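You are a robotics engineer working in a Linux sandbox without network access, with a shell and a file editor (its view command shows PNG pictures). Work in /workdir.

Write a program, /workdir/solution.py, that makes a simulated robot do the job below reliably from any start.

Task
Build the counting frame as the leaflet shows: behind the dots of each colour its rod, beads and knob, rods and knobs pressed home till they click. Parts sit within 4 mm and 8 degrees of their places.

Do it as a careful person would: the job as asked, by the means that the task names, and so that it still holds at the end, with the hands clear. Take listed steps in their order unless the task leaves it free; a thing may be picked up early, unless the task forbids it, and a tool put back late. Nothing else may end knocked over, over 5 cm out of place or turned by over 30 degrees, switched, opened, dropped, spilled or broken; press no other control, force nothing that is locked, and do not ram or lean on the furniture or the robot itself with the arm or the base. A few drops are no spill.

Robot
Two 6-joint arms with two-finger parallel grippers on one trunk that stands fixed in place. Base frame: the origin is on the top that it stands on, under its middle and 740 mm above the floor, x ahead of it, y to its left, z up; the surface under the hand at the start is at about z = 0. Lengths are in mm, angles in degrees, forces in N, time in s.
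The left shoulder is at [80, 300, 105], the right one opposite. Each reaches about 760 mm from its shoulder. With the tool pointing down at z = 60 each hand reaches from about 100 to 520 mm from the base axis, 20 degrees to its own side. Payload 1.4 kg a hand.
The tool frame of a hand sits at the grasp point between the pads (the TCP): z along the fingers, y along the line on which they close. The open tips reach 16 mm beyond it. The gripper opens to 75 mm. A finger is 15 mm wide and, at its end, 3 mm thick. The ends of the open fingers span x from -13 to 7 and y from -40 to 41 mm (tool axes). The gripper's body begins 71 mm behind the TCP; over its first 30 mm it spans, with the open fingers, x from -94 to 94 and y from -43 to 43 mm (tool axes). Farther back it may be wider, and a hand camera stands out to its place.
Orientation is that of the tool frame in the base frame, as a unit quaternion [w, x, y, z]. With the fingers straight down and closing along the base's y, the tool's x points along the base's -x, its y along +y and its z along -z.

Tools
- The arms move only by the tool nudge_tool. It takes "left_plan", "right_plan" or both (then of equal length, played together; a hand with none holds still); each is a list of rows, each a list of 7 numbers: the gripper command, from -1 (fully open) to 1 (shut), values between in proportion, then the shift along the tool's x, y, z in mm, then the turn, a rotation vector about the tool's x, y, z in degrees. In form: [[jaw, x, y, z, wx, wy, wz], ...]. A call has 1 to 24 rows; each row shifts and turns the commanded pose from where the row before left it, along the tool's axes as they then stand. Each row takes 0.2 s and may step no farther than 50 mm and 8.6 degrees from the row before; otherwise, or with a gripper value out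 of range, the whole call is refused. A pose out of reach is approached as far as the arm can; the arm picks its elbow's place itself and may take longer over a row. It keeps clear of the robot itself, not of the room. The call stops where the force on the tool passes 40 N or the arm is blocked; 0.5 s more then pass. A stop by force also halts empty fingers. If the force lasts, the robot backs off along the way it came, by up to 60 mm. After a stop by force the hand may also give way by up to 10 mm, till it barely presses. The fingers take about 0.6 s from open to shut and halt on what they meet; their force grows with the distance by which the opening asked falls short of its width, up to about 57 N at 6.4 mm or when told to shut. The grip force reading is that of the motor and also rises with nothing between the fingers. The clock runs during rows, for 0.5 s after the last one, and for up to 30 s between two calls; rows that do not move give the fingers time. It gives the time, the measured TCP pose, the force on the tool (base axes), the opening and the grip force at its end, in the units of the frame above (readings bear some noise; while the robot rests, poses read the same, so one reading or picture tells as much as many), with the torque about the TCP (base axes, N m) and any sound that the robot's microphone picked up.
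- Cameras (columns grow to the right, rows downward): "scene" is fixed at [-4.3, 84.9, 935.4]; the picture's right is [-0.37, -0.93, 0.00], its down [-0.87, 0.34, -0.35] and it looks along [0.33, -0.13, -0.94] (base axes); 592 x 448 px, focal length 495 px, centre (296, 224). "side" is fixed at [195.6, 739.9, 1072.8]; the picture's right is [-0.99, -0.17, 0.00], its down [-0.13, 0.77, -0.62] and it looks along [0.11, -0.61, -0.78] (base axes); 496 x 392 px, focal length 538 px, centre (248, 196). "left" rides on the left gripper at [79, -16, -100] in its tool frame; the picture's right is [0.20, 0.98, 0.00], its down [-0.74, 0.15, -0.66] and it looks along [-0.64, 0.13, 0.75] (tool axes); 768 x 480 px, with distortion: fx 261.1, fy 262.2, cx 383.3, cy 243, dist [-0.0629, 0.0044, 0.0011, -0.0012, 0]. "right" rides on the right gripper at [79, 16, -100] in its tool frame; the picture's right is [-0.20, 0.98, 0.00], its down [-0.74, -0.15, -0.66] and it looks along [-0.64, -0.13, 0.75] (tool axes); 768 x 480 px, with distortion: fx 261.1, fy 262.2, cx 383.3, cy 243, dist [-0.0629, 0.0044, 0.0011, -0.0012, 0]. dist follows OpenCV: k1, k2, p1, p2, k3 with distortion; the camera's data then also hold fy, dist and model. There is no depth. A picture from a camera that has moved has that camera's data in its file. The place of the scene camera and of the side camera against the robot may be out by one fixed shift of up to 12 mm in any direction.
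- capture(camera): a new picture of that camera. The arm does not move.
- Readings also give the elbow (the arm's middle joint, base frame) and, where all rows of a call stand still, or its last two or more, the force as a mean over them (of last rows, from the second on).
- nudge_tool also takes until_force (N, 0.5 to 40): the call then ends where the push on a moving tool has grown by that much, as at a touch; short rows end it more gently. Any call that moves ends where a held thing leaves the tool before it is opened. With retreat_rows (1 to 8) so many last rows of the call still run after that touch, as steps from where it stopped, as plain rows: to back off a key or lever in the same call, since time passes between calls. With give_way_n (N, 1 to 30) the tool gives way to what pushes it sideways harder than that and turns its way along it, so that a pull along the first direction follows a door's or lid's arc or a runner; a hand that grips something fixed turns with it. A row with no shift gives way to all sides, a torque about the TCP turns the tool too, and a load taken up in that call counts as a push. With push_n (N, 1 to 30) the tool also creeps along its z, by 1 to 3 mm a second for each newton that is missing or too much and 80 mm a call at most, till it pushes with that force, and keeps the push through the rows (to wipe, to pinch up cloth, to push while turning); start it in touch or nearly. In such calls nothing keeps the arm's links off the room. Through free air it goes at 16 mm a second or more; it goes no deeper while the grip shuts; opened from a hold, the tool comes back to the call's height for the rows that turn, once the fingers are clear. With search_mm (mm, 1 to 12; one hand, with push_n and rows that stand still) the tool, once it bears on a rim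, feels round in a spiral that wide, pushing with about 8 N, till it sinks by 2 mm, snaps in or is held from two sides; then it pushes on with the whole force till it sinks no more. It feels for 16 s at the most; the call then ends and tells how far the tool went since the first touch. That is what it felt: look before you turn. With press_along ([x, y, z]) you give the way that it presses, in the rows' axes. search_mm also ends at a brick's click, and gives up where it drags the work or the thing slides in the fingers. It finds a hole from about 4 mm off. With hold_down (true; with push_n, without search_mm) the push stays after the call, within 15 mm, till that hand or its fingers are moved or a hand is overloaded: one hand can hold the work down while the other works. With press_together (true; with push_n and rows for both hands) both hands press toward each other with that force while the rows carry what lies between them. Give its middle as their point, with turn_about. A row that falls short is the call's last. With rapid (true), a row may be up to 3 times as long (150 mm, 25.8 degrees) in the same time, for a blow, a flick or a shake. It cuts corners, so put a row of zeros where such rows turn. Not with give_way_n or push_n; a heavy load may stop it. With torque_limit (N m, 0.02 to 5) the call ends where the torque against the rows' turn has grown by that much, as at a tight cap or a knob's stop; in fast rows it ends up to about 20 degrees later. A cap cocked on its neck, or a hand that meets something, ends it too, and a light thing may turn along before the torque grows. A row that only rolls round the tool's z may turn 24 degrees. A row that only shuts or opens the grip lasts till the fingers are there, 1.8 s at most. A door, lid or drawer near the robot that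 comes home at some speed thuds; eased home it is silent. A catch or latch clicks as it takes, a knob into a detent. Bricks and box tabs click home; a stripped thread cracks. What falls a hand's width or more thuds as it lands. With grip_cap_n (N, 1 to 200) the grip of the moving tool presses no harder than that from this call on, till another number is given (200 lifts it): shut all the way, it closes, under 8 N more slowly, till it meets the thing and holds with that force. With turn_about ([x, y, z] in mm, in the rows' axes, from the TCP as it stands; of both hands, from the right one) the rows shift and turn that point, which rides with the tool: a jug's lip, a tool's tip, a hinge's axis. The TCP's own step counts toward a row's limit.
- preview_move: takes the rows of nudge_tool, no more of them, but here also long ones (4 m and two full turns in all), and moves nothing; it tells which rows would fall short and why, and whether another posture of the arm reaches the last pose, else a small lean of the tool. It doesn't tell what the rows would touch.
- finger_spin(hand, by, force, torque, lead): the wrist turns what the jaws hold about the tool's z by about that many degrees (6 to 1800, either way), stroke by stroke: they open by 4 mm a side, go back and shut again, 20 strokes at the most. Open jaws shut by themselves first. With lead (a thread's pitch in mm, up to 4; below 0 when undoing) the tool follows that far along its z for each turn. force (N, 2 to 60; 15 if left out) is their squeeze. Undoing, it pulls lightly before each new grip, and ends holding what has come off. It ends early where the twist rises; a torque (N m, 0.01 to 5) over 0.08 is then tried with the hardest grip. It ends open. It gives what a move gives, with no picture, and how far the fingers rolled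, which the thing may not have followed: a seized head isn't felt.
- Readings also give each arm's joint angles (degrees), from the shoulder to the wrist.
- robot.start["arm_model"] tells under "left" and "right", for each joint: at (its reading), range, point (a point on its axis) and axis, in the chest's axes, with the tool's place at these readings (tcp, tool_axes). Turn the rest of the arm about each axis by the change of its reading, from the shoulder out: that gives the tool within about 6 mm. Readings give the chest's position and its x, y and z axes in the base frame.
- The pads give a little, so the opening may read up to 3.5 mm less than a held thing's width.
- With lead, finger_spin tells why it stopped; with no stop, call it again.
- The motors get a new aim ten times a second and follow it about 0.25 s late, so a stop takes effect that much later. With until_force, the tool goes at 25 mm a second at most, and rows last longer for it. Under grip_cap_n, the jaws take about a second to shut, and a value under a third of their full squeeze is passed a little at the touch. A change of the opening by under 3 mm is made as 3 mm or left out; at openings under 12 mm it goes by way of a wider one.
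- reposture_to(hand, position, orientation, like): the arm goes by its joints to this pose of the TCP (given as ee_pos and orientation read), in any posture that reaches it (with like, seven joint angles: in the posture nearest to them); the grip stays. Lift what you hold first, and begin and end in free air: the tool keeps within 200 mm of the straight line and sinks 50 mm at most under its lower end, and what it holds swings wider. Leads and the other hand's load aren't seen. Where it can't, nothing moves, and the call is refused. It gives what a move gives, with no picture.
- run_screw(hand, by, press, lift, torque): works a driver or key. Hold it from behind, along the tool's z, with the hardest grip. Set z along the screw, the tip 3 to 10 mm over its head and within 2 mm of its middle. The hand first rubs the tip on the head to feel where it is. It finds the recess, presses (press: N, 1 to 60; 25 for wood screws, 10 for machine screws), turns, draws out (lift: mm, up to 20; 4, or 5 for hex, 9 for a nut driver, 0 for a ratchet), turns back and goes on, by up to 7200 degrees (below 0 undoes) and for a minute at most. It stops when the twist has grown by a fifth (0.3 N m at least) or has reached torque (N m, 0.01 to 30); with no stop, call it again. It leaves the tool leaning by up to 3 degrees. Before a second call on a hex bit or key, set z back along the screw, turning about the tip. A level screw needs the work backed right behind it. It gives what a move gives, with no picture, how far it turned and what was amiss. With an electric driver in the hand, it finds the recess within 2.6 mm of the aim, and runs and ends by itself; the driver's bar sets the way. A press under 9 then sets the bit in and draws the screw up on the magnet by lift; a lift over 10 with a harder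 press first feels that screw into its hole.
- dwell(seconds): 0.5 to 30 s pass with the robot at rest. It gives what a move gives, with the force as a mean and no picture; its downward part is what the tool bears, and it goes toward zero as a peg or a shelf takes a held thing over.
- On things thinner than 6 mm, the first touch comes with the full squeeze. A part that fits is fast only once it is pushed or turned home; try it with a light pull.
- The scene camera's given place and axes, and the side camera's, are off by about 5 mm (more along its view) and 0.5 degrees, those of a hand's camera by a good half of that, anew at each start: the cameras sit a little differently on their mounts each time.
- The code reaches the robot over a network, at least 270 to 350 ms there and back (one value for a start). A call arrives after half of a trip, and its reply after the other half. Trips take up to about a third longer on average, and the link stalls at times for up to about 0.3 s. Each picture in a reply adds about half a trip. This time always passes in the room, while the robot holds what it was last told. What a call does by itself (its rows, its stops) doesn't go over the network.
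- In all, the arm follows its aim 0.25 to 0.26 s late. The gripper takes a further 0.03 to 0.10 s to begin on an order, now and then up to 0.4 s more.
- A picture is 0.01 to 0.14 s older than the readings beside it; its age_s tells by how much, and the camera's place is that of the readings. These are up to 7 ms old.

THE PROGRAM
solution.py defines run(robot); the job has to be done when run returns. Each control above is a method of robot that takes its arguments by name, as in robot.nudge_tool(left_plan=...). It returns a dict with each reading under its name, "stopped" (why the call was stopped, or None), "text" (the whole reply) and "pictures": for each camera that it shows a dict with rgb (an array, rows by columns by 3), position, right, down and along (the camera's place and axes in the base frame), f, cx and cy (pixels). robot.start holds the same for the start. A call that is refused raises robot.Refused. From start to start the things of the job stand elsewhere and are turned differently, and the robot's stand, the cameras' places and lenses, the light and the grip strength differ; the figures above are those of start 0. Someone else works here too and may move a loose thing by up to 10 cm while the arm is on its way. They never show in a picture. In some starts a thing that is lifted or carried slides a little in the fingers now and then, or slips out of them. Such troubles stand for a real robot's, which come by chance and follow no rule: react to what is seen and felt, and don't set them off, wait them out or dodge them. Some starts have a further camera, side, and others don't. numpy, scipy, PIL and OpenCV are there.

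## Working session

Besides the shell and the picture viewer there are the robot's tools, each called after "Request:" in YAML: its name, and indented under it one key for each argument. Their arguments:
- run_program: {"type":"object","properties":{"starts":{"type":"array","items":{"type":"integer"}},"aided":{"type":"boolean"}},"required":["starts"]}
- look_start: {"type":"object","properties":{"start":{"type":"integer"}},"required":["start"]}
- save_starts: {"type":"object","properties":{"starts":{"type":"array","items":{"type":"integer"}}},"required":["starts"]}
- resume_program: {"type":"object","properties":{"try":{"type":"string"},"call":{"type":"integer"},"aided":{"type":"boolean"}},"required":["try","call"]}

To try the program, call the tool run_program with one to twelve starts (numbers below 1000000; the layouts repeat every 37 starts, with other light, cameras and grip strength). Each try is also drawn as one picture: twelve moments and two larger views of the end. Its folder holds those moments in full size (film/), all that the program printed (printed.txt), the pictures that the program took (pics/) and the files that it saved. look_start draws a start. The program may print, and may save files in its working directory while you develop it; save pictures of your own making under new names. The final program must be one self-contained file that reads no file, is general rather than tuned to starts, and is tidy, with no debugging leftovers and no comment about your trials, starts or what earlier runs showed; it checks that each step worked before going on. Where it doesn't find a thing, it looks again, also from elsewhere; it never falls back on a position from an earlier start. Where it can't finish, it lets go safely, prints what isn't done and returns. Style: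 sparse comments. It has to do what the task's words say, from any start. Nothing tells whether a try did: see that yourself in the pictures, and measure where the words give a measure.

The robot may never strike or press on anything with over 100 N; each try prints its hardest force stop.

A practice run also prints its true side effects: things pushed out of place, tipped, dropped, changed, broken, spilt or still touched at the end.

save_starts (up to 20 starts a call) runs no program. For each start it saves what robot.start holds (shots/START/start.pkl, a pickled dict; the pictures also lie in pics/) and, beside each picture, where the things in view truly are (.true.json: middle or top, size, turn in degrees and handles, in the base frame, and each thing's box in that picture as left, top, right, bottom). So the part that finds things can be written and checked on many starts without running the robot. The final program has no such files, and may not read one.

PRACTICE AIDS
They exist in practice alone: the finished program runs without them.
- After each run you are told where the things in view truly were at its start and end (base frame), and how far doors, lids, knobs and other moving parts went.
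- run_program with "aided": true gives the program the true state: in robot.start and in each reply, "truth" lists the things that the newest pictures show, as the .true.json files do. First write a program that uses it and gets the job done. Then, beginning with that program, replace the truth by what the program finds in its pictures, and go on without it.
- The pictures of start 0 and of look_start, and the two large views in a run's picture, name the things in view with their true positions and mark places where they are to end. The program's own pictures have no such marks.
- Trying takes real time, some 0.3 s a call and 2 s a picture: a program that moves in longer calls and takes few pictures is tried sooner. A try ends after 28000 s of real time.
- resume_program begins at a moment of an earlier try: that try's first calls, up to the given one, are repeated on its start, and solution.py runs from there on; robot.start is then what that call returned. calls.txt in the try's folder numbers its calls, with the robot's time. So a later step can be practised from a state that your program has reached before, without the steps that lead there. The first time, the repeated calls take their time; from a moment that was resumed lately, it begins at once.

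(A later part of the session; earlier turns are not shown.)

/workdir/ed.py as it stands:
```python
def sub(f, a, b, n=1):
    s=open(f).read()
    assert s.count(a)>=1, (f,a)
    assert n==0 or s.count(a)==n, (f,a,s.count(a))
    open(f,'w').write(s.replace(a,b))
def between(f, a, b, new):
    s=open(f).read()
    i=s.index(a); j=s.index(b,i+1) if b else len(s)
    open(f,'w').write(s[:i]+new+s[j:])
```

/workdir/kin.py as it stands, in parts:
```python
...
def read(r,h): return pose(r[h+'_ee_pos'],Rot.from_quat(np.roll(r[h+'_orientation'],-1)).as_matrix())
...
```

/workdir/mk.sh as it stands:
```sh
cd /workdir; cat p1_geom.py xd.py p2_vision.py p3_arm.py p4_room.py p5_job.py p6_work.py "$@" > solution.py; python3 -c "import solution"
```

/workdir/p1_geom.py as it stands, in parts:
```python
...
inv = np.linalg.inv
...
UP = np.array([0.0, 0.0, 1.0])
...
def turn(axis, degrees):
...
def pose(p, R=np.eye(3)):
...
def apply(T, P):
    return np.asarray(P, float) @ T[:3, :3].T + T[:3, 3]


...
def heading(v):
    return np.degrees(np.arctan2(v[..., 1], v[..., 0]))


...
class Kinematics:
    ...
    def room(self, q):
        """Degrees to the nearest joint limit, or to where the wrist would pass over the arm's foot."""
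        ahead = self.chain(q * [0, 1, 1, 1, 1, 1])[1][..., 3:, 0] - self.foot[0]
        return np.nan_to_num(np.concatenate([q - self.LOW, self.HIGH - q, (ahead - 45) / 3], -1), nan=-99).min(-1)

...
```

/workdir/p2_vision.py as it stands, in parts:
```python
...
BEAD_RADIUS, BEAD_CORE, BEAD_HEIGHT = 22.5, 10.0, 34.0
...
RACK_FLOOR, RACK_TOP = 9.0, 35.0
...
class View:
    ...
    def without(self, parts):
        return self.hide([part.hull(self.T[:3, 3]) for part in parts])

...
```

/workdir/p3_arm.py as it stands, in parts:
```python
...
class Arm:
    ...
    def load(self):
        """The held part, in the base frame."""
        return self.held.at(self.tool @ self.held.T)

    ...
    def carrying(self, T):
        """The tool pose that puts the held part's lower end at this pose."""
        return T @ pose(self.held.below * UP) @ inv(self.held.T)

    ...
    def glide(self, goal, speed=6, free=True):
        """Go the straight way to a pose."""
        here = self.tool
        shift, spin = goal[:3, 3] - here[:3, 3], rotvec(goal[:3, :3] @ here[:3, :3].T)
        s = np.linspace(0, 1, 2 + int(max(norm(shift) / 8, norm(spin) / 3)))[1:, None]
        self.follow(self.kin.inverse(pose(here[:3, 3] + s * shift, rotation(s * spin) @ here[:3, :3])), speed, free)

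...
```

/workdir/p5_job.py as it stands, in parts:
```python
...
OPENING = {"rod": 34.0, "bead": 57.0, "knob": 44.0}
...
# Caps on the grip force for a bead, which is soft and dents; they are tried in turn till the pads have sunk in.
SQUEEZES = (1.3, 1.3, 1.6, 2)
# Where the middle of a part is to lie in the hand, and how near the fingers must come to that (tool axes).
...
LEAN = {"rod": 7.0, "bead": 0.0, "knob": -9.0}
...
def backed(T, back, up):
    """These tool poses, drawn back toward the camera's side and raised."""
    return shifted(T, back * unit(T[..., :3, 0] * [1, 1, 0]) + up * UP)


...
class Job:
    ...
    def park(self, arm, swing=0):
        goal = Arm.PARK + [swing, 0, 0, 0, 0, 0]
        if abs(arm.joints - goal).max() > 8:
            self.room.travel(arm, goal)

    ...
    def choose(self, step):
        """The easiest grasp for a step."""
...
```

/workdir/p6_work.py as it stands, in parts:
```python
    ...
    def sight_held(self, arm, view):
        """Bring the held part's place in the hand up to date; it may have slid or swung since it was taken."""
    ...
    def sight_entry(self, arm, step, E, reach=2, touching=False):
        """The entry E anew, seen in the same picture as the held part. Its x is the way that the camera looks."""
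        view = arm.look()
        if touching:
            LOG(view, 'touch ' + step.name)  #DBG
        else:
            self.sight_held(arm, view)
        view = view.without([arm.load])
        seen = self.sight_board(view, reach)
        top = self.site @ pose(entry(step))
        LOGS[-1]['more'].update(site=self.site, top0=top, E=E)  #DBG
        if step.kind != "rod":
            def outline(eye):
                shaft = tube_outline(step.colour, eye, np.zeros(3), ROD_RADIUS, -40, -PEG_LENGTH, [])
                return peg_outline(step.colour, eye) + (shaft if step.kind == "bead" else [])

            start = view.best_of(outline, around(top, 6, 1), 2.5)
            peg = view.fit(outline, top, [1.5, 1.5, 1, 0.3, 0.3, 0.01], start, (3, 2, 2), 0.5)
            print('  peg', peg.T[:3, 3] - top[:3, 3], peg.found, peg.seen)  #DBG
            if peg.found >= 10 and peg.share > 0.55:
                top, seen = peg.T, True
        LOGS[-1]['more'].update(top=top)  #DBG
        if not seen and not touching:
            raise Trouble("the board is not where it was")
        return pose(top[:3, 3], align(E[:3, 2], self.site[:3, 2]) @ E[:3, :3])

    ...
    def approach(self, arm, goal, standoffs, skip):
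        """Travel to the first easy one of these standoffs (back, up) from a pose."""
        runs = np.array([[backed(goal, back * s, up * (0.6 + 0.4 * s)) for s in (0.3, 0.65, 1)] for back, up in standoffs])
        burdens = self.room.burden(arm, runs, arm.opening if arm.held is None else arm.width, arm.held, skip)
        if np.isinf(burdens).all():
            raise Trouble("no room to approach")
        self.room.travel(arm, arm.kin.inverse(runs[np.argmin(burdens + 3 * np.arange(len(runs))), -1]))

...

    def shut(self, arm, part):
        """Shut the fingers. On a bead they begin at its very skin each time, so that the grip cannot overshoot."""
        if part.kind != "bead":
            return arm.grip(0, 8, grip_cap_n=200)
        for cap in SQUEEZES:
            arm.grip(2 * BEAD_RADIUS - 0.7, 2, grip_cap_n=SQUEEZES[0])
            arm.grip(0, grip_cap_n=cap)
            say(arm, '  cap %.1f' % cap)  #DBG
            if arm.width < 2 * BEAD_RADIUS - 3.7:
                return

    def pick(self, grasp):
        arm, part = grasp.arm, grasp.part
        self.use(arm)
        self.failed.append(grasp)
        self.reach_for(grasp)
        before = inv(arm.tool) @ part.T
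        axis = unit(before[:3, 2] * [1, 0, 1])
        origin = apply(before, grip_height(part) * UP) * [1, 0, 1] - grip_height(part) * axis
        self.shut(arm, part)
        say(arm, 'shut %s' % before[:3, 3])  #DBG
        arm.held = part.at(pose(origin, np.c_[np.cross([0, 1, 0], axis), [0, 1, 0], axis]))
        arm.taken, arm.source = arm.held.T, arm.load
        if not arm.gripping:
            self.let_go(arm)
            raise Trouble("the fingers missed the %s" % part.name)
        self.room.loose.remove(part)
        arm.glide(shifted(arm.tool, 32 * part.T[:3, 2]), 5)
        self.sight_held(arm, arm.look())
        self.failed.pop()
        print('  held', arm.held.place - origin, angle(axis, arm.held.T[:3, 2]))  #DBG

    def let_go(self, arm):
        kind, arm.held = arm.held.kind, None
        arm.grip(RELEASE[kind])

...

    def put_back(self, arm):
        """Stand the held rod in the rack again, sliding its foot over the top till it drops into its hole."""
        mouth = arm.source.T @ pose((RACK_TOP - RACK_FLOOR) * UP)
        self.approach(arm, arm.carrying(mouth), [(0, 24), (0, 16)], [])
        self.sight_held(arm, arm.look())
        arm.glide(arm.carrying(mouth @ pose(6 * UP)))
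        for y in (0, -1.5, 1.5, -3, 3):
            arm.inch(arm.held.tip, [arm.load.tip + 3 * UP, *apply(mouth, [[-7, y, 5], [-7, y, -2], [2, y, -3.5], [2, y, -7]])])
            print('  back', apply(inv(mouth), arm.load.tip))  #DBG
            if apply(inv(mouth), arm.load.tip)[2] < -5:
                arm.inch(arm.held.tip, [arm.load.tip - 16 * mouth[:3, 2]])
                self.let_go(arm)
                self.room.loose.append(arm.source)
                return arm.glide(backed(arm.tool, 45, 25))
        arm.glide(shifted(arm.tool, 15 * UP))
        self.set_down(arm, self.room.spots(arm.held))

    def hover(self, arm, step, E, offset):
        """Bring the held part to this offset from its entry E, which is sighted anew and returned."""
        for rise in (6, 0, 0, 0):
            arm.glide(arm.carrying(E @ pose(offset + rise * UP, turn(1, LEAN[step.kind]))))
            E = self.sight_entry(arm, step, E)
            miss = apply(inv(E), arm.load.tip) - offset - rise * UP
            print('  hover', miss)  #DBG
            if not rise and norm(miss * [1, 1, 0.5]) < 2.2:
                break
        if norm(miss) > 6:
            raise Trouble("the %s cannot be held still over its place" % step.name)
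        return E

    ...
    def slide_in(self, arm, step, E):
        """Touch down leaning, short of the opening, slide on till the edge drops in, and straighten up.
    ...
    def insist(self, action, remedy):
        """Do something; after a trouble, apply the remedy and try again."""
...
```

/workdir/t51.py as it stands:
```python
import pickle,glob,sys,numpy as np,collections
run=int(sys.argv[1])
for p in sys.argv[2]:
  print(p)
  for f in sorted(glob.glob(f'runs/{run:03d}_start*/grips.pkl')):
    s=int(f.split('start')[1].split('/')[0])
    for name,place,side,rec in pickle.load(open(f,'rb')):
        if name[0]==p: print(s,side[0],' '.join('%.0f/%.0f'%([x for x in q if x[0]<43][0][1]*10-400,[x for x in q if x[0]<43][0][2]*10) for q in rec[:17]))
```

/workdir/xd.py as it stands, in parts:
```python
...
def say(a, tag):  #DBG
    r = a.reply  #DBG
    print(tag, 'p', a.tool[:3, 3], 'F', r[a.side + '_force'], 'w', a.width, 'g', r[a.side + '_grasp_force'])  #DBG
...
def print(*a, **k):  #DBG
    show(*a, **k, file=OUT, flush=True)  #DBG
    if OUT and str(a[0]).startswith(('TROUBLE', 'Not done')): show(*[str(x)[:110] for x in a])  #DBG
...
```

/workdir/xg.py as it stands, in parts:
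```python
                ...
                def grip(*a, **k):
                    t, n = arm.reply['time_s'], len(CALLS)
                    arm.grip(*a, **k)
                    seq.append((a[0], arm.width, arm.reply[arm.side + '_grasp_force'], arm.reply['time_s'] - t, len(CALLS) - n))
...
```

Request:
run_program:
  starts: [10,12,3,24,34,13]
  aided: true

```text
start 10: the program ran to its end; ended at 1687 s after 660 calls; force stops 0; side effects: none; picture: runs/038_start10/film.png
truly, at the start (base frame, mm): counting frame base middle [363.0, -129.0, 18.0], turned 88.0 degrees; red dough bead middle [359.0, 191.0, 22.0], turned 89.0 degrees; yellow dough bead middle [189.0, -367.0, 22.0], turned 137.0 degrees; yellow dough bead middle [213.0, 191.0, 22.0], turned -83.0 degrees; green dough bead middle [287.0, 188.0, 22.0], turned -177.0 degrees; green dough bead middle [434.0, 188.0, 22.0], turned -36.0 degrees; green dough bead middle [193.0, -446.0, 22.0], turned 106.0 degrees; blue dough bead middle [208.0, 108.0, 22.0], turned -130.0 degrees; blue dough bead middle [286.0, 105.0, 22.0], turned 11.0 degrees; blue dough bead middle [430.0, 106.0, 22.0], turned 152.0 degrees; blue dough bead middle [357.0, 108.0, 22.0], turned -67.0 degrees; red rod middle [402.0, -431.0, 43.0], turned -90.0 degrees; red knob middle [265.0, -447.0, 20.0], turned -90.0 degrees; yellow rod middle [402.0, -335.0, 60.0], turned -90.0 degrees; yellow knob middle [332.0, -367.0, 20.0], turned -90.0 degrees; green rod middle [402.0, -479.0, 77.0], turned -90.0 degrees
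truly, at the end (base frame, mm): counting frame base middle [363.0, -129.0, 18.0], turned 88.0 degrees; red dough bead middle [351.0, -234.0, 53.0], turned 54.0 degrees; yellow dough bead middle [354.0, -164.0, 53.0], turned -157.0 degrees; yellow dough bead middle [354.0, -164.0, 87.0], turned -41.0 degrees; green dough bead middle [357.0, -94.0, 87.0], turned -165.0 degrees; green dough bead middle [357.0, -94.0, 121.0], turned -104.0 degrees; green dough bead middle [358.0, -94.0, 53.0], turned -168.0 degrees; blue dough bead middle [360.0, -23.0, 155.0], turned -170.0 degrees; blue dough bead middle [360.0, -25.0, 53.0], turned -2.0 degrees; blue dough bead middle [361.0, -25.0, 121.0], turned 112.0 degrees; blue dough bead middle [360.0, -23.0, 87.0], turned -87.0 degrees; red rod middle [351.0, -234.0, 52.0], turned -55.0 degrees; red knob middle [351.0, -234.0, 89.0], turned -85.0 degrees; yellow rod middle [354.0, -164.0, 69.0], turned -88.0 degrees; yellow knob middle [354.0, -164.0, 123.0], turned -50.0 degrees; green rod middle [357.0, -94.0, 86.0], turned -10.0 degrees

start 12: the program ran to its end; ended at 1684 s after 682 calls; force stops 0; side effects: none; picture: runs/038_start12/film.png
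truly, at the start (base frame, mm): counting frame base middle [268.0, -151.0, 18.0], turned -159.0 degrees; red dough bead middle [314.0, 146.0, 22.0], turned 96.0 degrees; yellow dough bead middle [271.0, -346.0, 22.0], turned 133.0 degrees; yellow dough bead middle [169.0, 128.0, 22.0], turned -76.0 degrees; green dough bead middle [243.0, 134.0, 22.0], turned -170.0 degrees; green dough bead middle [389.0, 152.0, 22.0], turned -29.0 degrees; green dough bead middle [270.0, -425.0, 22.0], turned 102.0 degrees; blue dough bead middle [174.0, 45.0, 22.0], turned -123.0 degrees; blue dough bead middle [252.0, 51.0, 22.0], turned 18.0 degrees; blue dough bead middle [395.0, 71.0, 22.0], turned 159.0 degrees; blue dough bead middle [322.0, 63.0, 22.0], turned -60.0 degrees; red rod middle [479.0, -423.0, 43.0], turned -94.0 degrees; red knob middle [342.0, -431.0, 20.0], turned -94.0 degrees; yellow rod middle [485.0, -327.0, 60.0], turned -94.0 degrees; yellow knob middle [413.0, -355.0, 20.0], turned -94.0 degrees; green rod middle [476.0, -471.0, 77.0], turned -94.0 degrees
truly, at the end (base frame, mm): counting frame base middle [268.0, -151.0, 18.0], turned -159.0 degrees; red dough bead middle [369.0, -120.0, 53.0], turned 39.0 degrees; yellow dough bead middle [303.0, -146.0, 53.0], turned 148.0 degrees; yellow dough bead middle [303.0, -146.0, 87.0], turned -107.0 degrees; green dough bead middle [239.0, -170.0, 87.0], turned 167.0 degrees; green dough bead middle [238.0, -170.0, 121.0], turned -125.0 degrees; green dough bead middle [239.0, -169.0, 53.0], turned -175.0 degrees; blue dough bead middle [172.0, -196.0, 121.0], turned -151.0 degrees; blue dough bead middle [172.0, -194.0, 155.0], turned 165.0 degrees; red rod middle [369.0, -121.0, 52.0], turned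 -25.0 degrees; red knob middle [369.0, -121.0, 89.0], turned -34.0 degrees; yellow rod middle [304.0, -145.0, 69.0], turned -47.0 degrees; yellow knob middle [304.0, -145.0, 123.0], turned -52.0 degrees; green rod middle [238.0, -170.0, 86.0], turned 86.0 degrees; green knob middle [238.0, -170.0, 157.0], turned -40.0 degrees; blue rod middle [173.0, -195.0, 103.0], turned -62.0 degrees
TROUBLE no free spot for the blue rod 412.0 14
TROUBLE no free spot for the yellow rod 627.7 35

start 3: the program ran to its end; ended at 2014 s after 798 calls; force stops 0; side effects: none; picture: runs/038_start3/film.png
truly, at the start (base frame, mm): counting frame base middle [331.0, -32.0, 18.0], turned -23.0 degrees; red dough bead middle [344.0, 245.0, 22.0], turned 92.0 degrees; yellow dough bead middle [177.0, -270.0, 22.0], turned 142.0 degrees; yellow dough bead middle [198.0, 238.0, 22.0], turned -80.0 degrees; green dough bead middle [272.0, 238.0, 22.0], turned -174.0 degrees; green dough bead middle [420.0, 246.0, 22.0], turned -33.0 degrees; green dough bead middle [188.0, -349.0, 22.0], turned 111.0 degrees; blue dough bead middle [197.0, 155.0, 22.0], turned -127.0 degrees; blue dough bead middle [276.0, 155.0, 22.0], turned 14.0 degrees; blue dough bead middle [419.0, 164.0, 22.0], turned 155.0 degrees; blue dough bead middle [346.0, 162.0, 22.0], turned -64.0 degrees; red rod middle [395.0, -317.0, 43.0], turned -85.0 degrees; red knob middle [259.0, -344.0, 20.0], turned -85.0 degrees; yellow rod middle [387.0, -221.0, 60.0], turned -85.0 degrees; yellow knob middle [319.0, -259.0, 20.0], turned -85.0 degrees; green rod middle [398.0, -364.0, 77.0], turned -85.0 degrees
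truly, at the end (base frame, mm): counting frame base middle [331.0, -32.0, 18.0], turned -23.0 degrees; red dough bead middle [238.0, 15.0, 53.0], turned 93.0 degrees; yellow dough bead middle [301.0, -12.0, 87.0], turned 145.0 degrees; yellow dough bead middle [302.0, -11.0, 53.0], turned 160.0 degrees; green dough bead middle [367.0, -39.0, 53.0], turned 167.0 degrees; green dough bead middle [366.0, -39.0, 87.0], turned -86.0 degrees; green dough bead middle [366.0, -39.0, 121.0], turned -139.0 degrees; blue dough bead middle [430.0, -66.0, 87.0], turned -130.0 degrees; blue dough bead middle [431.0, -66.0, 53.0], turned -26.0 degrees; blue dough bead middle [431.0, -66.0, 121.0], turned 114.0 degrees; blue dough bead middle [430.0, -66.0, 155.0], turned -84.0 degrees; red rod middle [237.0, 16.0, 52.0], turned -25.0 degrees; red knob middle [237.0, 16.0, 89.0], turned -16.0 degrees; yellow rod middle [302.0, -12.0, 69.0], turned -30.0 degrees; yellow knob middle [302.0, -12.0, 123.0], turned -47.0 degrees; green rod middle [366.0, -39.0, 86.0], turned -26.0 degrees
TROUBLE the left arm fell short 971.6 88
TROUBLE the blue bead is not where it was 1410.4 148

start 24: the program ran to its end; ended at 1892 s after 728 calls; force stops 0; side effects: none; picture: runs/038_start24/film.png
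truly, at the start (base frame, mm): counting frame base middle [276.0, -22.0, 18.0], turned -56.0 degrees; red dough bead middle [415.0, 289.0, 22.0], turned 90.0 degrees; yellow dough bead middle [210.0, -267.0, 22.0], turned 135.0 degrees; yellow dough bead middle [268.0, 287.0, 22.0], turned -82.0 degrees; green dough bead middle [342.0, 285.0, 22.0], turned -176.0 degrees; green dough bead middle [490.0, 286.0, 22.0], turned -35.0 degrees; green dough bead middle [212.0, -345.0, 22.0], turned 104.0 degrees; blue dough bead middle [264.0, 204.0, 22.0], turned -129.0 degrees; blue dough bead middle [343.0, 202.0, 22.0], turned 12.0 degrees; blue dough bead middle [487.0, 205.0, 22.0], turned 153.0 degrees; blue dough bead middle [413.0, 206.0, 22.0], turned -66.0 degrees; red rod middle [421.0, -338.0, 43.0], turned -92.0 degrees; red knob middle [283.0, -349.0, 20.0], turned -92.0 degrees; yellow rod middle [424.0, -242.0, 60.0], turned -92.0 degrees; yellow knob middle [353.0, -272.0, 20.0], turned -92.0 degrees; green rod middle [419.0, -386.0, 77.0], turned -92.0 degrees
truly, at the end (base frame, mm): counting frame base middle [276.0, -22.0, 18.0], turned -56.0 degrees; red dough bead middle [222.0, 69.0, 53.0], turned -52.0 degrees; yellow dough bead middle [261.0, 11.0, 53.0], turned -106.0 degrees; yellow dough bead middle [262.0, 10.0, 87.0], turned -129.0 degrees; green dough bead middle [302.0, -48.0, 87.0], turned 52.0 degrees; green dough bead middle [301.0, -47.0, 121.0], turned -86.0 degrees; green dough bead middle [301.0, -46.0, 53.0], turned -165.0 degrees; blue dough bead middle [340.0, -104.0, 155.0], turned 179.0 degrees; blue dough bead middle [340.0, -104.0, 53.0], turned -11.0 degrees; blue dough bead middle [341.0, -104.0, 87.0], turned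 115.0 degrees; blue dough bead middle [341.0, -105.0, 121.0], turned -97.0 degrees; red knob middle [222.0, 69.0, 89.0], turned 10.0 degrees; yellow rod middle [262.0, 11.0, 69.0], turned -12.0 degrees; yellow knob middle [262.0, 11.0, 123.0], turned -42.0 degrees; green rod middle [301.0, -47.0, 86.0], turned -14.0 degrees; green knob middle [301.0, -47.0, 157.0], turned -53.0 degrees
TROUBLE no free spot for the yellow rod 646.2 35
TROUBLE the red rod is not where it was 725.8 43

start 34: the program ran to its end; ended at 1653 s after 663 calls; force stops 0; side effects: none; picture: runs/038_start34/film.png
truly, at the start (base frame, mm): counting frame base middle [214.0, -143.0, 18.0], turned -19.0 degrees; red dough bead middle [294.0, 162.0, 22.0], turned 105.0 degrees; yellow dough bead middle [186.0, -354.0, 22.0], turned 144.0 degrees; yellow dough bead middle [153.0, 123.0, 22.0], turned -67.0 degrees; green dough bead middle [225.0, 140.0, 22.0], turned -161.0 degrees; green dough bead middle [367.0, 179.0, 22.0], turned -20.0 degrees; green dough bead middle [200.0, -432.0, 22.0], turned 113.0 degrees; blue dough bead middle [170.0, 42.0, 22.0], turned -114.0 degrees; blue dough bead middle [246.0, 60.0, 22.0], turned 27.0 degrees; blue dough bead middle [385.0, 99.0, 22.0], turned 168.0 degrees; blue dough bead middle [313.0, 82.0, 22.0], turned -51.0 degrees; red rod middle [405.0, -390.0, 43.0], turned -83.0 degrees; red knob middle [272.0, -424.0, 20.0], turned -83.0 degrees; yellow rod middle [393.0, -295.0, 60.0], turned -83.0 degrees; yellow knob middle [328.0, -336.0, 20.0], turned -83.0 degrees; green rod middle [412.0, -438.0, 77.0], turned -83.0 degrees
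truly, at the end (base frame, mm): counting frame base middle [214.0, -143.0, 18.0], turned -19.0 degrees; red dough bead middle [118.0, -102.0, 53.0], turned 123.0 degrees; yellow dough bead middle [183.0, -125.0, 53.0], turned -98.0 degrees; yellow dough bead middle [184.0, -125.0, 87.0], turned -84.0 degrees; green dough bead middle [250.0, -146.0, 53.0], turned -159.0 degrees; green dough bead middle [249.0, -147.0, 121.0], turned -62.0 degrees; green dough bead middle [250.0, -147.0, 87.0], turned 174.0 degrees; blue dough bead middle [315.0, -170.0, 155.0], turned -84.0 degrees; blue dough bead middle [316.0, -169.0, 87.0], turned -16.0 degrees; blue dough bead middle [317.0, -170.0, 53.0], turned 137.0 degrees; blue dough bead middle [316.0, -169.0, 121.0], turned -89.0 degrees; red rod middle [117.0, -102.0, 52.0], turned -4.0 degrees; red knob middle [117.0, -102.0, 89.0], turned 18.0 degrees; yellow rod middle [183.0, -125.0, 69.0], turned 28.0 degrees; yellow knob middle [183.0, -125.0, 123.0], turned -23.0 degrees; green rod middle [249.0, -147.0, 86.0], turned 8.0 degrees
TROUBLE no free spot for the yellow rod 607.2 35

start 13: the program ran to its end; ended at 2181 s after 807 calls; force stops 0; side effects: none; picture: runs/038_start13/film.png
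truly, at the start (base frame, mm): counting frame base middle [408.0, -38.0, 18.0], turned -63.0 degrees; red dough bead middle [325.0, 289.0, 22.0], turned 91.0 degrees; yellow dough bead middle [222.0, -272.0, 22.0], turned 136.0 degrees; yellow dough bead middle [179.0, 285.0, 22.0], turned -81.0 degrees; green dough bead middle [253.0, 284.0, 22.0], turned -175.0 degrees; green dough bead middle [400.0, 288.0, 22.0], turned -34.0 degrees; green dough bead middle [225.0, -350.0, 22.0], turned 105.0 degrees; blue dough bead middle [176.0, 202.0, 22.0], turned -128.0 degrees; blue dough bead middle [254.0, 201.0, 22.0], turned 13.0 degrees; blue dough bead middle [398.0, 206.0, 22.0], turned 154.0 degrees; blue dough bead middle [325.0, 206.0, 22.0], turned -65.0 degrees; red rod middle [434.0, -338.0, 43.0], turned -91.0 degrees; red knob middle [297.0, -352.0, 20.0], turned -91.0 degrees; yellow rod middle [435.0, -242.0, 60.0], turned -91.0 degrees; yellow knob middle [365.0, -273.0, 20.0], turned -91.0 degrees; green rod middle [433.0, -386.0, 77.0], turned -91.0 degrees
truly, at the end (base frame, mm): counting frame base middle [409.0, -38.0, 18.0], turned -63.0 degrees; red dough bead middle [367.0, 60.0, 53.0], turned 32.0 degrees; yellow dough bead middle [400.0, -3.0, 53.0], turned -172.0 degrees; yellow dough bead middle [399.0, -3.0, 87.0], turned -176.0 degrees; green dough bead middle [431.0, -67.0, 121.0], turned 124.0 degrees; green dough bead middle [431.0, -66.0, 87.0], turned -56.0 degrees; green dough bead middle [430.0, -67.0, 53.0], turned 176.0 degrees; blue dough bead middle [462.0, -128.0, 87.0], turned -119.0 degrees; blue dough bead middle [463.0, -127.0, 53.0], turned -27.0 degrees; blue dough bead middle [463.0, -129.0, 155.0], turned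 34.0 degrees; blue dough bead middle [463.0, -128.0, 121.0], turned 172.0 degrees; red rod middle [368.0, 59.0, 52.0], turned -40.0 degrees; red knob middle [368.0, 59.0, 89.0], turned -29.0 degrees; yellow knob middle [399.0, -3.0, 123.0], turned -62.0 degrees; green knob middle [431.0, -66.0, 157.0], turned -71.0 degrees; blue knob middle [462.0, -128.0, 191.0], turned -59.0 degrees
TROUBLE no free spot for the blue rod 400.8 13
TROUBLE the left arm was stopped: stopped in row 6 (left hand): the held thing left the tool; the commanded pose is no 1004.5 78
TROUBLE the blue bead is not where it was 1467.2 140
```

```bash
cd /workdir && for s in 10 12 3 24 34 13; do echo "-- $s"; grep -E "TEST|  back|TROUBLE|Not done|built" runs/038_start$s/debug.txt | cut -c1-90 | tr '\n' ';'; echo; done; cat t25.py; cat t19.py
```

```text
-- 10
== TEST blue rod;  back [-0.6 -1.3 -7.2];== TEST yellow rod;  back [-1.   1.6 -5.8];The counting frame is built.;
-- 12
== TEST blue rod;  back [-3.3 -3.2  1.6];  back [ 3.4 -2.3  0.4];  back [8.5 0.8 0.8];  back [ 1.5 -3.2  0.2];  back [12.1  2.9  0.9];TROUBLE no free spot for the blue rod 412.0 14;== TEST yellow rod;  back [ 1.  -0.4 -1.4];  back [ 0.9 -3.4  0.8];  back [ 2.9 -1.1  0.2];  back [ 7.9 -5.9  0.5];  back [ 1.9  0.9 -1.1];TROUBLE no free spot for the yellow rod 627.7 35;The counting frame is built.;
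-- 3
== TEST blue rod;  back [ 0.5  1.5 -6.2];== TEST yellow rod;  back [-2.1 -0.7 -7.8];TROUBLE the left arm fell short 971.6 88;TROUBLE the blue bead is not where it was 1410.4 148;The counting frame is built.;
-- 24
== TEST blue rod;  back [-0.  -1.2 -7.9];== TEST yellow rod;  back [-2.6 -0.5  1.3];  back [ 3.7 -1.3  0.8];  back [10.6  2.7  0.7];  back [ 2.1 -1.5 -0.5];  back [5.5 5.5 0.9];TROUBLE no free spot for the yellow rod 646.2 35;TROUBLE the red rod is not where it was 725.8 43;The counting frame is built.;
-- 34
== TEST blue rod;  back [ 1.3 -2.3 -7.1];== TEST yellow rod;  back [-3.1  1.   1.7];  back [ 5.1 -1.7  1.6];  back [5.1 1.3 1.5];  back [ 6.7 -2.5  1.4];  back [4.8 3.2 1.7];TROUBLE no free spot for the yellow rod 607.2 35;The counting frame is built.;
-- 13
== TEST blue rod;  back [ 2.1 -1.6 -1.7];  back [ 2.4  0.5 -1.5];  back [ 0.7  2.6 -0.1];  back [14.5 -1.9 -0.7];  back [ 4.7  3.6 -0.3];TROUBLE no free spot for the blue rod 400.8 13;== TEST yellow rod;  back [ 0.7  0.4 -1.4];  back [ 0.7 -0.5 -1.6];  back [14.9  0.6 -0.3];  back [ 0.2 -1.2 -7.8];TROUBLE the left arm was stopped: stopped in row 6 (left hand): the held thing left the to;TROUBLE the blue bead is not where it was 1467.2 140;The counting frame is built.;
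import sys
run=int(sys.argv[1])
for s in sys.argv[2:]:
    print('---',s)
    for b in open(f'runs/{run:03d}_start{s}/debug.txt').read().split('\n== ')[1:]:
        if 'TROUBLE' in b:
            L=[' '.join(l.split())[:110] for l in b.split('\n') if not l.startswith(('  peg','stock','  board')) and 'head pan' not in l]
            print(' ; '.join(L[:26]))
from dbg import *
import sys
run,s,i0,i1=map(int,sys.argv[1:5]);box=eval(sys.argv[5]) if len(sys.argv)>5 else (180,0,600,340);k=float(sys.argv[6]) if len(sys.argv)>6 else 1.1
L=log(run,s);ims=[]
for i,e in list(enumerate(L))[i0:i1]:
    if bgr(e).shape[1]!=768: continue
    v=view(e);im=crop(e,box,k);m=e['more']
    if e['held'] is not None:
        c,kind=e['tag'].split()[1:3] if len(e['tag'].split())>2 else ('red','bead');p=Part(kind,c,e['tool']@e['held']);draw(v,im,p.outline,p.T,k=k,o=box[:2])
    elif e['what']: p=Part(*e['what']);draw(v,im,p.outline,p.T,k=k,o=box[:2])
    if 'site' in m:
        draw(v,im,lambda eye:board_outline(eye),m['site'],(255,255,0),k=k,o=box[:2])
        if kind!='rod': draw(v,im,lambda eye:peg_outline(c,eye),m['top'],(0,255,255),k=k,o=box[:2])
        print(i,e['time'],e['tag'],'held',twist(inv(m['taken'])@e['held']) if 'taken' in m else '','site',twist(m['site']),'tip',apply(inv(m['top']),p.tip))
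    cv2.putText(im,'%d %s'%(i,e['tag']),(4,16),0,.5,(255,0,255),2);ims.append(im)
cv2.imwrite('v/a.png',grid(ims,int(sys.argv[7]) if len(sys.argv)>7 else 4))
```

```bash
cd /workdir && grep -h "  cap" runs/038_start*/debug.txt | awk '{print $2, $(NF-2)}' | sort | uniq -c | tr '\n' ';'
```

```text
      1 1.3 36.3;      1 1.3 37.8;      1 1.3 38.3;      1 1.3 38.5;      2 1.3 38.8;      4 1.3 38.9;      4 1.3 39.0;      1 1.3 39.1;      4 1.3 39.2;      2 1.3 39.3;      2 1.3 39.4;      1 1.3 39.5;      3 1.3 39.6;      2 1.3 39.7;      3 1.3 39.8;      3 1.3 39.9;      2 1.3 40.0;      1 1.3 40.1;      1 1.3 40.2;      5 1.3 40.3;      1 1.3 40.4;      3 1.3 40.6;      1 1.3 40.7;      4 1.3 40.9;      1 1.3 41.2;      1 1.3 41.4;      2 1.3 41.5;      1 1.3 42.0;      2 1.3 42.6;      4 1.3 43.8;      2 1.3 43.9;      2 1.3 44.0;      6 1.3 44.2;      2 1.3 44.5;      4 1.3 44.6;      1 1.6 38.6;      1 1.6 39.3;      1 1.6 39.7;      1 1.6 42.6;      1 1.6 43.8;      1 1.6 44.0;      3 1.6 44.2;      1 1.6 44.5;      1 1.6 44.6;      1 2.0 36.5;      1 2.0 38.0;      1 2.0 39.1;      1 2.0 40.0;      1 2.0 40.6;      1 2.0 40.9;      1 2.0 44.0;      1 2.0 44.2;
```

```bash
cd /workdir && python3 t25.py 38 3 13 | cut -c1-2600; grep -A4 "cap 2.0" runs/038_start*/debug.txt | cut -c1-140 | grep -E "cap 2|held"
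```

```text
--- 3
yellow bead left burden 19 tilt 35 956.4 [ 193. -269.3 22. ] ; seen [-1.3 -0. 1.6] 0.95 1.0 ; seen [-0.5 0.8 0.7] 0.93 1.0 ; !! 970.5 ['left hand out of reach, approached as far as the arm can: row 4 (row 4: the arm would meet the othe ; TROUBLE the left arm fell short 971.6 88 ; Trying again: the left arm fell short
blue bead right burden 12 tilt 30 1400.1 [353.3 169. 22. ] ; TROUBLE the blue bead is not where it was 1410.4 148 ; Trying again: the blue bead is not where it was
--- 13
TEST blue rod ; seen [-2.3 3.7 0. ] 0.97 1.0 [-2.4 0.6] ; seen [ 0.9 -0.3 -0.1] 0.92 1.0 [-3.8 0.8] ; miss [-1. -1.1 0.4] ; miss [1.9 0. 1. ] ; shut [ 63.7 -1.8 102.6] p [ 423.7 -282.2 129.6] F [-2.4, 0.5, 0.5] w 10.6 g 56.0 ; held [ 1.6 -0.2 0.3] 0.7248133094618617 ; back [ 2.1 -1.6 -1.7] ; back [ 2.4 0.5 -1.5] ; back [ 0.7 2.6 -0.1] ; back [14.5 -1.9 -0.7] ; back [ 4.7 3.6 -0.3] ; TROUBLE no free spot for the blue rod 400.8 13 ; Trying again: no free spot for the blue rod ; fit burden 0 yaw 20 [24.8 15.9 72.6 66.5 -2. -5.2] ; hover [-2.6 2.8 -0.2] ; hover [ 0.3 0.7 -1.1] ; touch [ 1.4 -0.1 -0.7] level 0.0 F [0.5, 0.4, 0.8] ; slid [ 1.5 -0.1 -0.6] F [-8.0, -2.3, -1.8] ; END rod [ 0.2 0.1 -11.8] F [5.1, 2.4, 3.3] IN ; press 8 0.0 p [ 455.1 -122.1 140.6] F [-0.8, -0.2, 10.2] w 10.6 g 56.1 ; press 14 0.0 p [ 453.6 -122.6 138.8] F [-2.3, -1.6, 14.6] w 10.6 g 56.0 ; press 20 0.0 p [ 451.3 -123.5 134.9] F [0.2, -0.5, 21.8] w 10.6 g 56.5 ; !! 458.0 ['heard: snap'] ; press 20 1.2 p [ 447.5 -125. 130.5] F [-4.1, -1.1, 18.1] w 10.6 g 55.9 ; home [-8.1 -0.8 -1.5]
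yellow bead left burden 3 tilt 20 977.4 [314.3 297.4 22. ] ; seen [-0.5 -1.1 -0.3] 1.0 1.0 ; seen [-0.6 0.3 -0.3] 1.0 1.0 ; seen [ 0.3 -0. 0. ] 0.95 0.93 ; miss [-0.7 -0.2 -0.1] ; cap 1.3 p [310.1 296.9 24.2] F [1.5, -0.7, 2.4] w 44.0 g 1.2 ; cap 1.3 p [310.1 296.9 24.2] F [0.4, -0.3, 1.3] w 44.0 g 1.2 ; cap 1.6 p [310.1 296.9 24.2] F [0.0, -0.1, 1.9] w 44.0 g 1.1 ; cap 2.0 p [310.1 296.9 24.2] F [0.9, -0.6, 2.1] w 44.0 g 0.8 ; shut [-1.7 -0.2 5. ] p [310.1 296.9 24.2] F [0.9, -0.6, 2.1] w 44.0 g 0.8 ; !! 1004.5 ['stopped in row 6 (left hand): the held thing left the tool; the commanded pose is now the measured ; TROUBLE the left arm was stopped: stopped in row 6 (left hand): the held thing left the tool; the commanded po ; Trying again: the left arm was stopped: stopped in row 6 (left hand): the held thing left the tool; the comman
blue bead right burden 15 tilt 30 1450.9 [310.5 212. 22. ] ; seen [ 1.3 -0.3 2.8] 0.93 1.0 ; TROUBLE the blue bead is not where it was 1467.2 140 ; Trying again: the blue bead is not where it was
runs/038_start10/debug.txt:  cap 2.0 p [267.  197.1  28. ] F [0.8, 1.1, 0.6] w 36.5 g 5.8
runs/038_start10/debug.txt-  held [-2.6 -0.3 -2.2] 2.8952510213904413e-05
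runs/038_start12/debug.txt:  cap 2.0 p [244.8 129.6  26.2] F [0.1, 0.0, 0.5] w 40.9 g 1.6
runs/038_start12/debug.txt-  held [-2.4  0.1  0.1] 2.2501503275011936e-05
runs/038_start13/debug.txt:  cap 2.0 p [310.1 296.9  24.2] F [0.9, -0.6, 2.1] w 44.0 g 0.8
runs/038_start13/debug.txt-   !! 1004.5 ['stopped in row 6 (left hand): the held thing left the tool; the commanded pose is now the measured
runs/038_start13/debug.txt-TROUBLE the left arm was stopped: stopped in row 6 (left hand): the held thing left the tool; the commanded pose 
runs/038_start13/debug.txt-Trying again: the left arm was stopped: stopped in row 6 (left hand): the held thing left the tool; the commanded
runs/038_start13/debug.txt:  cap 2.0 p [212.1 201.5  25.3] F [0.8, 1.7, 0.6] w 40.6 g 2.0
runs/038_start13/debug.txt-  held [-2.1 -0.5 -2. ] 2.9352918072933742e-05
runs/038_start24/debug.txt:  cap 2.0 p [260.5 294.4  24.2] F [-1.3, 0.2, 0.9] w 44.2 g 1.3
runs/038_start24/debug.txt-  held [-0.6 -0.1 -1.5] 1.6665266989853e-05
runs/038_start24/debug.txt:  cap 2.0 p [335.4 211.9  24.4] F [0.0, 1.2, 0.9] w 38.0 g 4.4
runs/038_start24/debug.txt-  held [-2.1  0.5 -0.3] 3.645266733629139e-05
runs/038_start3/debug.txt:  cap 2.0 p [199.8 240.7  27.5] F [1.4, -0.9, 1.6] w 40.0 g 2.1
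runs/038_start3/debug.txt-  held [-0.2 -0.1 -1.3] 2.0594847435572558e-05
runs/038_start3/debug.txt:  cap 2.0 p [ 190.1 -266.6   24. ] F [-1.5, 7.1, 0.5] w 39.1 g 2.4
runs/038_start3/debug.txt-  held [-2.1  0.1 -2.8] 3.643588429848473e-05
```

```bash
cd /workdir && cat > t52.py <<'EOF'
import sys,glob,re
for run in sys.argv[1:]:
  for f in sorted(glob.glob(f'runs/{int(run):03d}_start*/debug.txt')):
    out=[]
    for b in open(f).read().split('\n== ')[1:]:
        c=re.findall(r'  cap (\S+) .* w (\S+) g (\S+)',b)
        if c: out.append(b.split()[2][0]+':'+'>'.join('%s/%s'%(w,g) for _,w,g in c))
    print(f.split('start')[1].split('/')[0],*out)
EOF
python3 t52.py 38; cat > t53.py <<'EOF'
import pickle,glob,sys,numpy as np,collections
D=collections.defaultdict(list)
for f in sorted(glob.glob('runs/037_start*/grips.pkl')):
    for name,place,side,rec in pickle.load(open(f,'rb')):
        for q in rec:
            w=[x[1] for x in q if x[0]<43]
            D[name[0]].append(w)
bins=[0,35,36,37,38,39,40,41,42,43,44,45,60]
print(bins)
for p in 'ABDE':
    for k in range(3):
        print(p,k,np.histogram([w[k] for w in D[p] if len(w)>k],bins)[0])
EOF
python3 t53.py
```

```text
10 r:39.0/3.0 r:39.4/2.6 r:39.0/2.0 r:39.0/2.4 r:44.2/0.9>44.2/1.3>44.2/0.7>36.5/5.8 l:39.7/2.0 l:40.3/1.9 l:39.4/1.6 l:40.6/1.5 l:39.0/2.3
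12 r:39.9/2.6 r:39.3/2.5 r:44.6/0.9>44.6/1.4>38.6/3.6 r:36.3/4.3 r:44.6/0.7>44.6/0.9>44.6/1.1>40.9/1.6 l:40.3/1.4 r:38.3/2.6 r:39.9/1.7 r:39.9/2.6 r:40.3/1.4
13 l:38.9/3.2 r:39.2/2.5 l:38.9/2.9 l:44.0/1.2>44.0/1.2>44.0/1.1>44.0/0.8 l:39.8/2.3 r:42.0/0.8>41.2/1.2 l:38.9/2.2 l:38.9/2.8 r:39.2/2.4 r:39.2/2.4 l:39.8/1.6 r:44.5/0.7>44.5/1.2>44.5/1.0>40.6/2.0 l:40.3/1.8 r:39.5/2.9
24 l:40.0/2.7 r:40.1/2.1 l:44.2/1.6>44.2/1.4>44.2/0.9>44.2/1.3 r:40.6/2.5 l:40.4/1.9 l:40.3/2.9 l:42.6/1.1>42.6/1.4>42.6/1.1>38.0/4.4 l:41.5/1.8>40.9/1.7 l:40.9/2.6 l:43.9/0.8>43.9/1.0>39.7/2.1
3 l:39.6/2.8 l:43.8/1.5>43.8/1.8>43.8/1.3>40.0/2.1 l:44.2/1.0>44.2/1.4>44.2/0.9>39.1/2.4 l:39.6/2.9 l:43.8/1.6>43.8/0.8>39.3/2.2 r:39.1/3.1 r:40.6/2.3 r:41.5/1.3>40.9/1.4 r:39.8/2.9 l:38.5/2.0 r:39.6/2.1
34 l:41.4/2.2>40.7/2.2 r:38.8/2.3 r:37.8/3.8 r:38.8/3.4 r:40.9/1.6 l:40.2/1.4 r:40.0/1.1 r:39.2/2.6 r:39.3/1.2 r:39.7/2.2
[0, 35, 36, 37, 38, 39, 40, 41, 42, 43, 44, 45, 60]
A 0 [  0   0   3  10  19  32  47 130  60   5   6   0]
A 1 [ 1  0  4 11  9  2  1 51 52  6  3  0]
A 2 [ 0  1  7 11 15  0  3 23 42  6  0  0]
B 0 [  0   2   3   6  42  59 105  48  36   2   9   0]
B 1 [ 0  0  3  2  6  7  2  1 16  0  2  0]
B 2 [0 0 0 0 0 0 0 0 0 0 0 0]
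D 0 [  0   0   0   0   3   8  13 100  52  16  68   0]
D 1 [ 0  1  1  2  4  4  7  2 22 14 55  0]
D 2 [ 0  0  0  2 17 15 14  0 11  4 26  0]
E 0 [ 0  2  0 12 20 38 71 73 20 42  8  0]
E 1 [ 1  0  0  2  7  9  1  0  5 29  6  0]
E 2 [0 0 0 0 0 0 0 0 0 0 0 0]
```

```bash
cd /workdir && python3 t51.py 37 BE | cut -c1-130
```

```text
B
10 l 3/15 26/6 -32/50 0/20 10/10 -10/21 -10/21 0/13 -22/32 -10/24 -6/17 6/11 -16/18 29/21 3/16 16/20 0/20
10 l -6/19 -3/26 -10/31 -6/22 0/20 -3/26 -42/32 -22/165 3/16 6/14 -6/18 6/18 6/14 0/14 -35/36 -22/165 -35/31
12 l 3/21 6/18 -24/40 -7/22 -7/28 -7/23 -11/27 -7/24 6/19 9/15 -20/32 6/23 9/16 -11/29 -24/38 3/20 -17/111
12 r 3/14 -1/15 -7/18 6/10 -1/15 -7/19 29/13 3/9 16/20 19/21 -1/16 3/16 26/9 3/16 26/11 3/7 6/17
14 l 2/22 -2/15 -2/21 13/10 25/12 45/10 -2/14 41/9 29/10 -2/21 41/11 37/10 -18/21 17/11 10/18 25/13 10/19
14 r -10/25 25/27 2/31 6/22 -14/31 -2/19 2/23 6/28 21/28 6/20 10/21 -14/25 2/19 6/20 10/18 -6/13 10/23
16 l -10/32 -2/22 2/20 -49/5 2/9 6/11 6/7 2/15 2/19 6/13 -2/20 2/12 6/17 6/11 2/13 2/17 6/15
16 l 25/19 -14/26 -2/28 13/28 6/17 -18/29 29/23 21/15 10/16 13/34 17/28 2/26 10/23 -14/28 -6/20 2/24 -10/27
20 l 40/16 40/9 -12/23 20/15 -12/18 -15/21 28/24 0/7 -12/22 -15/22 18/9 -15/18 5/10 10/24 25/16 -15/20 10/22
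20 l -8/27 25/11 40/15 38/16 40/6 8/10 40/9 42/16 -8/16 -8/20 -2/10 -15/20 -5/16 -2/16 10/21 5/21 28/10
26 l 2/16 16/13 -19/28 -8/18 -1/16 -12/25 -1/16 -5/13 -15/20 9/35 6/30 20/16 6/33 20/23 16/27 13/23 -5/25
26 l -5/8 9/24 -12/22 2/23 16/19 13/19 6/21 -8/25 6/27 -5/20 2/24 16/20 9/17 -12/21 -12/23 -12/23 2/31
E
10 l -6/27 -6/21 -3/19 0/24 3/19 19/13 22/16 16/10 -3/19 -6/16 -13/23 6/11 -13/19 10/23 35/9 6/18 13/24
10 r -10/56 -10/26 -3/25 -3/18 29/12 -3/21 29/15 19/26 -10/30 -13/34 16/8 -16/39 6/26 3/17 0/28 -13/33 -6/29
12 l -11/17 -7/18 16/18 39/21 32/9 6/27 6/16 12/21 3/19 19/18 12/24 6/21 9/23 6/19 -7/24 6/18 9/19
12 r -7/16 -1/13 -30/34 -11/21 32/13 9/18 12/12 36/18 9/9 12/17 26/14 16/15 9/21 32/21 9/18 12/20 12/14
14 l 6/21 -6/23 2/23 33/16 41/8 37/15 41/15 45/11 37/21 49/8 33/12 37/13 33/15 37/21 41/18 37/13 21/26
14 l -18/30 2/19 -6/21 6/18 6/17 -2/17 -2/23 25/10 17/13 2/23 -45/177 -18/16 -26/17 10/10 2/8 -29/24 13/12
16 l -2/21 -6/29 2/22 6/21 -2/23 2/22 2/159 21/8 2/20 17/12 2/23 6/20 2/22 17/11 -18/38 -2/23 6/17
16 r -10/23 -2/26 6/17 -10/21 -49/152 10/20 2/19 6/17 17/12 13/10 6/17 10/16 2/16 6/20 10/15 13/16 17/18
20 l 10/26 32/20 15/14 8/23 32/24 15/21 22/23 18/20 10/16 15/28 10/23 32/14 10/25 12/26 35/12 8/11 32/20
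26 l 16/18 41/22 34/14 16/17 38/18 13/17 34/10 16/10 13/44 23/38 34/18 13/39 9/36 34/11 9/35 20/40 34/25
26 r -5/23 -5/23 -5/14 -5/16 20/10 -26/38 -1/19 6/17 -19/33 6/20 9/14 -19/41 2/13 -22/32 -1/20 -1/16 2/13
```

```bash
cd /workdir && grep -B3 -A14 "would meet" runs/038_start3/debug.txt | cut -c1-330; grep -l "would meet" runs/03[3-8]*/debug.txt
```

```text
== yellow bead left burden 19 tilt 35  956.4 [ 193.  -269.3   22. ]
  seen [-1.3 -0.   1.6] 0.95 1.0 
  seen [-0.5  0.8  0.7] 0.93 1.0 
   !! 970.5 ['left hand out of reach, approached as far as the arm can: row 4 (row 4: the arm would meet the other arm; short by 3.0 mm and 0.0 degrees)']
TROUBLE the left arm fell short 971.6 88
Trying again: the left arm fell short
  board 262.0 267.0 [-0.4 -0.   1.1 -0.1  0.  -1. ]
stock 12 [] rest [('green knob', 0.8), ('blue knob', 0.8), ('red knob', 0.8), ('yellow knob', 0.6), ('blue rod', 0.5), ('green knob', 0.4), ('blue knob', 0.4), ('blue knob', 0.4), ('blue knob', 0.4), ('blue knob', 0.3), ('yellow knob', 0.3)] [ 336.9 -440.   508.5]
== yellow bead left burden 22 tilt 35  1049.5 [ 193.6 -269.5   22. ]
  seen [-1.7  0.6  2. ] 0.92 1.0 
  seen [ 0.7 -0.2 -0.3] 0.87 1.0 
  seen [-2.   0.6  0.4] 0.84 0.92 
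  miss [ 1.2 -0.7 -1.2]
  cap 1.3 p [ 190.3 -266.5   24.1] F [0.9, -2.2, 1.3] w 44.2 g 1.0
  cap 1.3 p [ 190.3 -266.5   24.1] F [0.5, -1.9, 2.3] w 44.2 g 1.4
  cap 1.6 p [ 190.3 -266.5   24.1] F [0.2, -1.9, 2.5] w 44.2 g 0.9
  cap 2.0 p [ 190.1 -266.6   24. ] F [-1.5, 7.1, 0.5] w 39.1 g 2.4
shut [ 0.2 -0.7  3.8] p [ 190.1 -266.6   24. ] F [-1.5, 7.1, 0.5] w 39.1 g 2.4
runs/038_start3/debug.txt
```

```bash
cd /workdir && cat > e.py <<'EOF'
from ed import *
sub('p5_job.py','SQUEEZES = (1.3, 1.3, 1.6, 2)','SQUEEZES = (1.3, 1.3, 1.3, 1.3, 1.6, 1.6, 2)')
between('p6_work.py','    def shut(','    def pick(','''    def shut(self, arm, part):
        """Shut the fingers. On a bead they begin anew and at its very skin each time, lest the grip overshoot."""
        if part.kind != "bead":
            return arm.grip(0, 8, grip_cap_n=200)
        for tries, cap in enumerate(SQUEEZES):
            if tries:
                arm.grip(OPENING["bead"], 1)
            arm.grip(2 * BEAD_RADIUS - 0.7, 2, grip_cap_n=SQUEEZES[0])
            arm.grip(0, grip_cap_n=cap)
            say(arm, '  cap %.1f' % cap)  #DBG
            if arm.width < 2 * BEAD_RADIUS - (3.7 if tries < 3 else 2.7):
                return

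''')
between('p6_work.py','    def put_back(','    def hover(','''    def put_back(self, arm):
        """Stand the held rod in its hole in the rack again."""
        rod = arm.source
        mouth = pose(apply(rod.T, (RACK_TOP - RACK_FLOOR) * UP), turn(2, heading(rod.T[:3, 0])))
        self.approach(arm, arm.carrying(mouth @ pose([0, 0, 0], turn(1, LEAN["rod"]))), [(0, 24), (0, 16)], [])
        arm.clicked = False
        arm.glide(arm.carrying(self.slide_in(arm, rod, mouth) @ pose((RACK_FLOOR - RACK_TOP + 3) * UP)), 2, False)
        print('  back', apply(inv(mouth), arm.load.tip))  #DBG
        self.let_go(arm)
        self.room.loose.append(rod)
        arm.glide(backed(arm.tool, 45, 25))

''')
sub('p6_work.py','''            self.sight_held(arm, view)
        view = view.without([arm.load])
''','''            self.sight_held(arm, view)
        if step is arm.source:
            return E
        view = view.without([arm.load])
''')
EOF
python3 e.py; cat > xb.py <<'EOF'


def build(self):
    self.insist(self.fold_arms, lambda: None)
    self.insist(self.find_site, lambda: None)
    self.insist(self.survey, self.find_board)
    for step in self.steps[:4] * 2:
        try:
            grasp = self.choose(step)
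            print('== TEST', step.name)
            self.pick(grasp)
            self.park(grasp.arm)
            self.put_back(grasp.arm)
            self.park(grasp.arm)
        except Trouble as t:
            print('TROUBLE', t, step.name)
            if any(a.held for a in self.arms): return
Job.build = build
EOF
sh mk.sh xb.py
```

```text
(no output)
```

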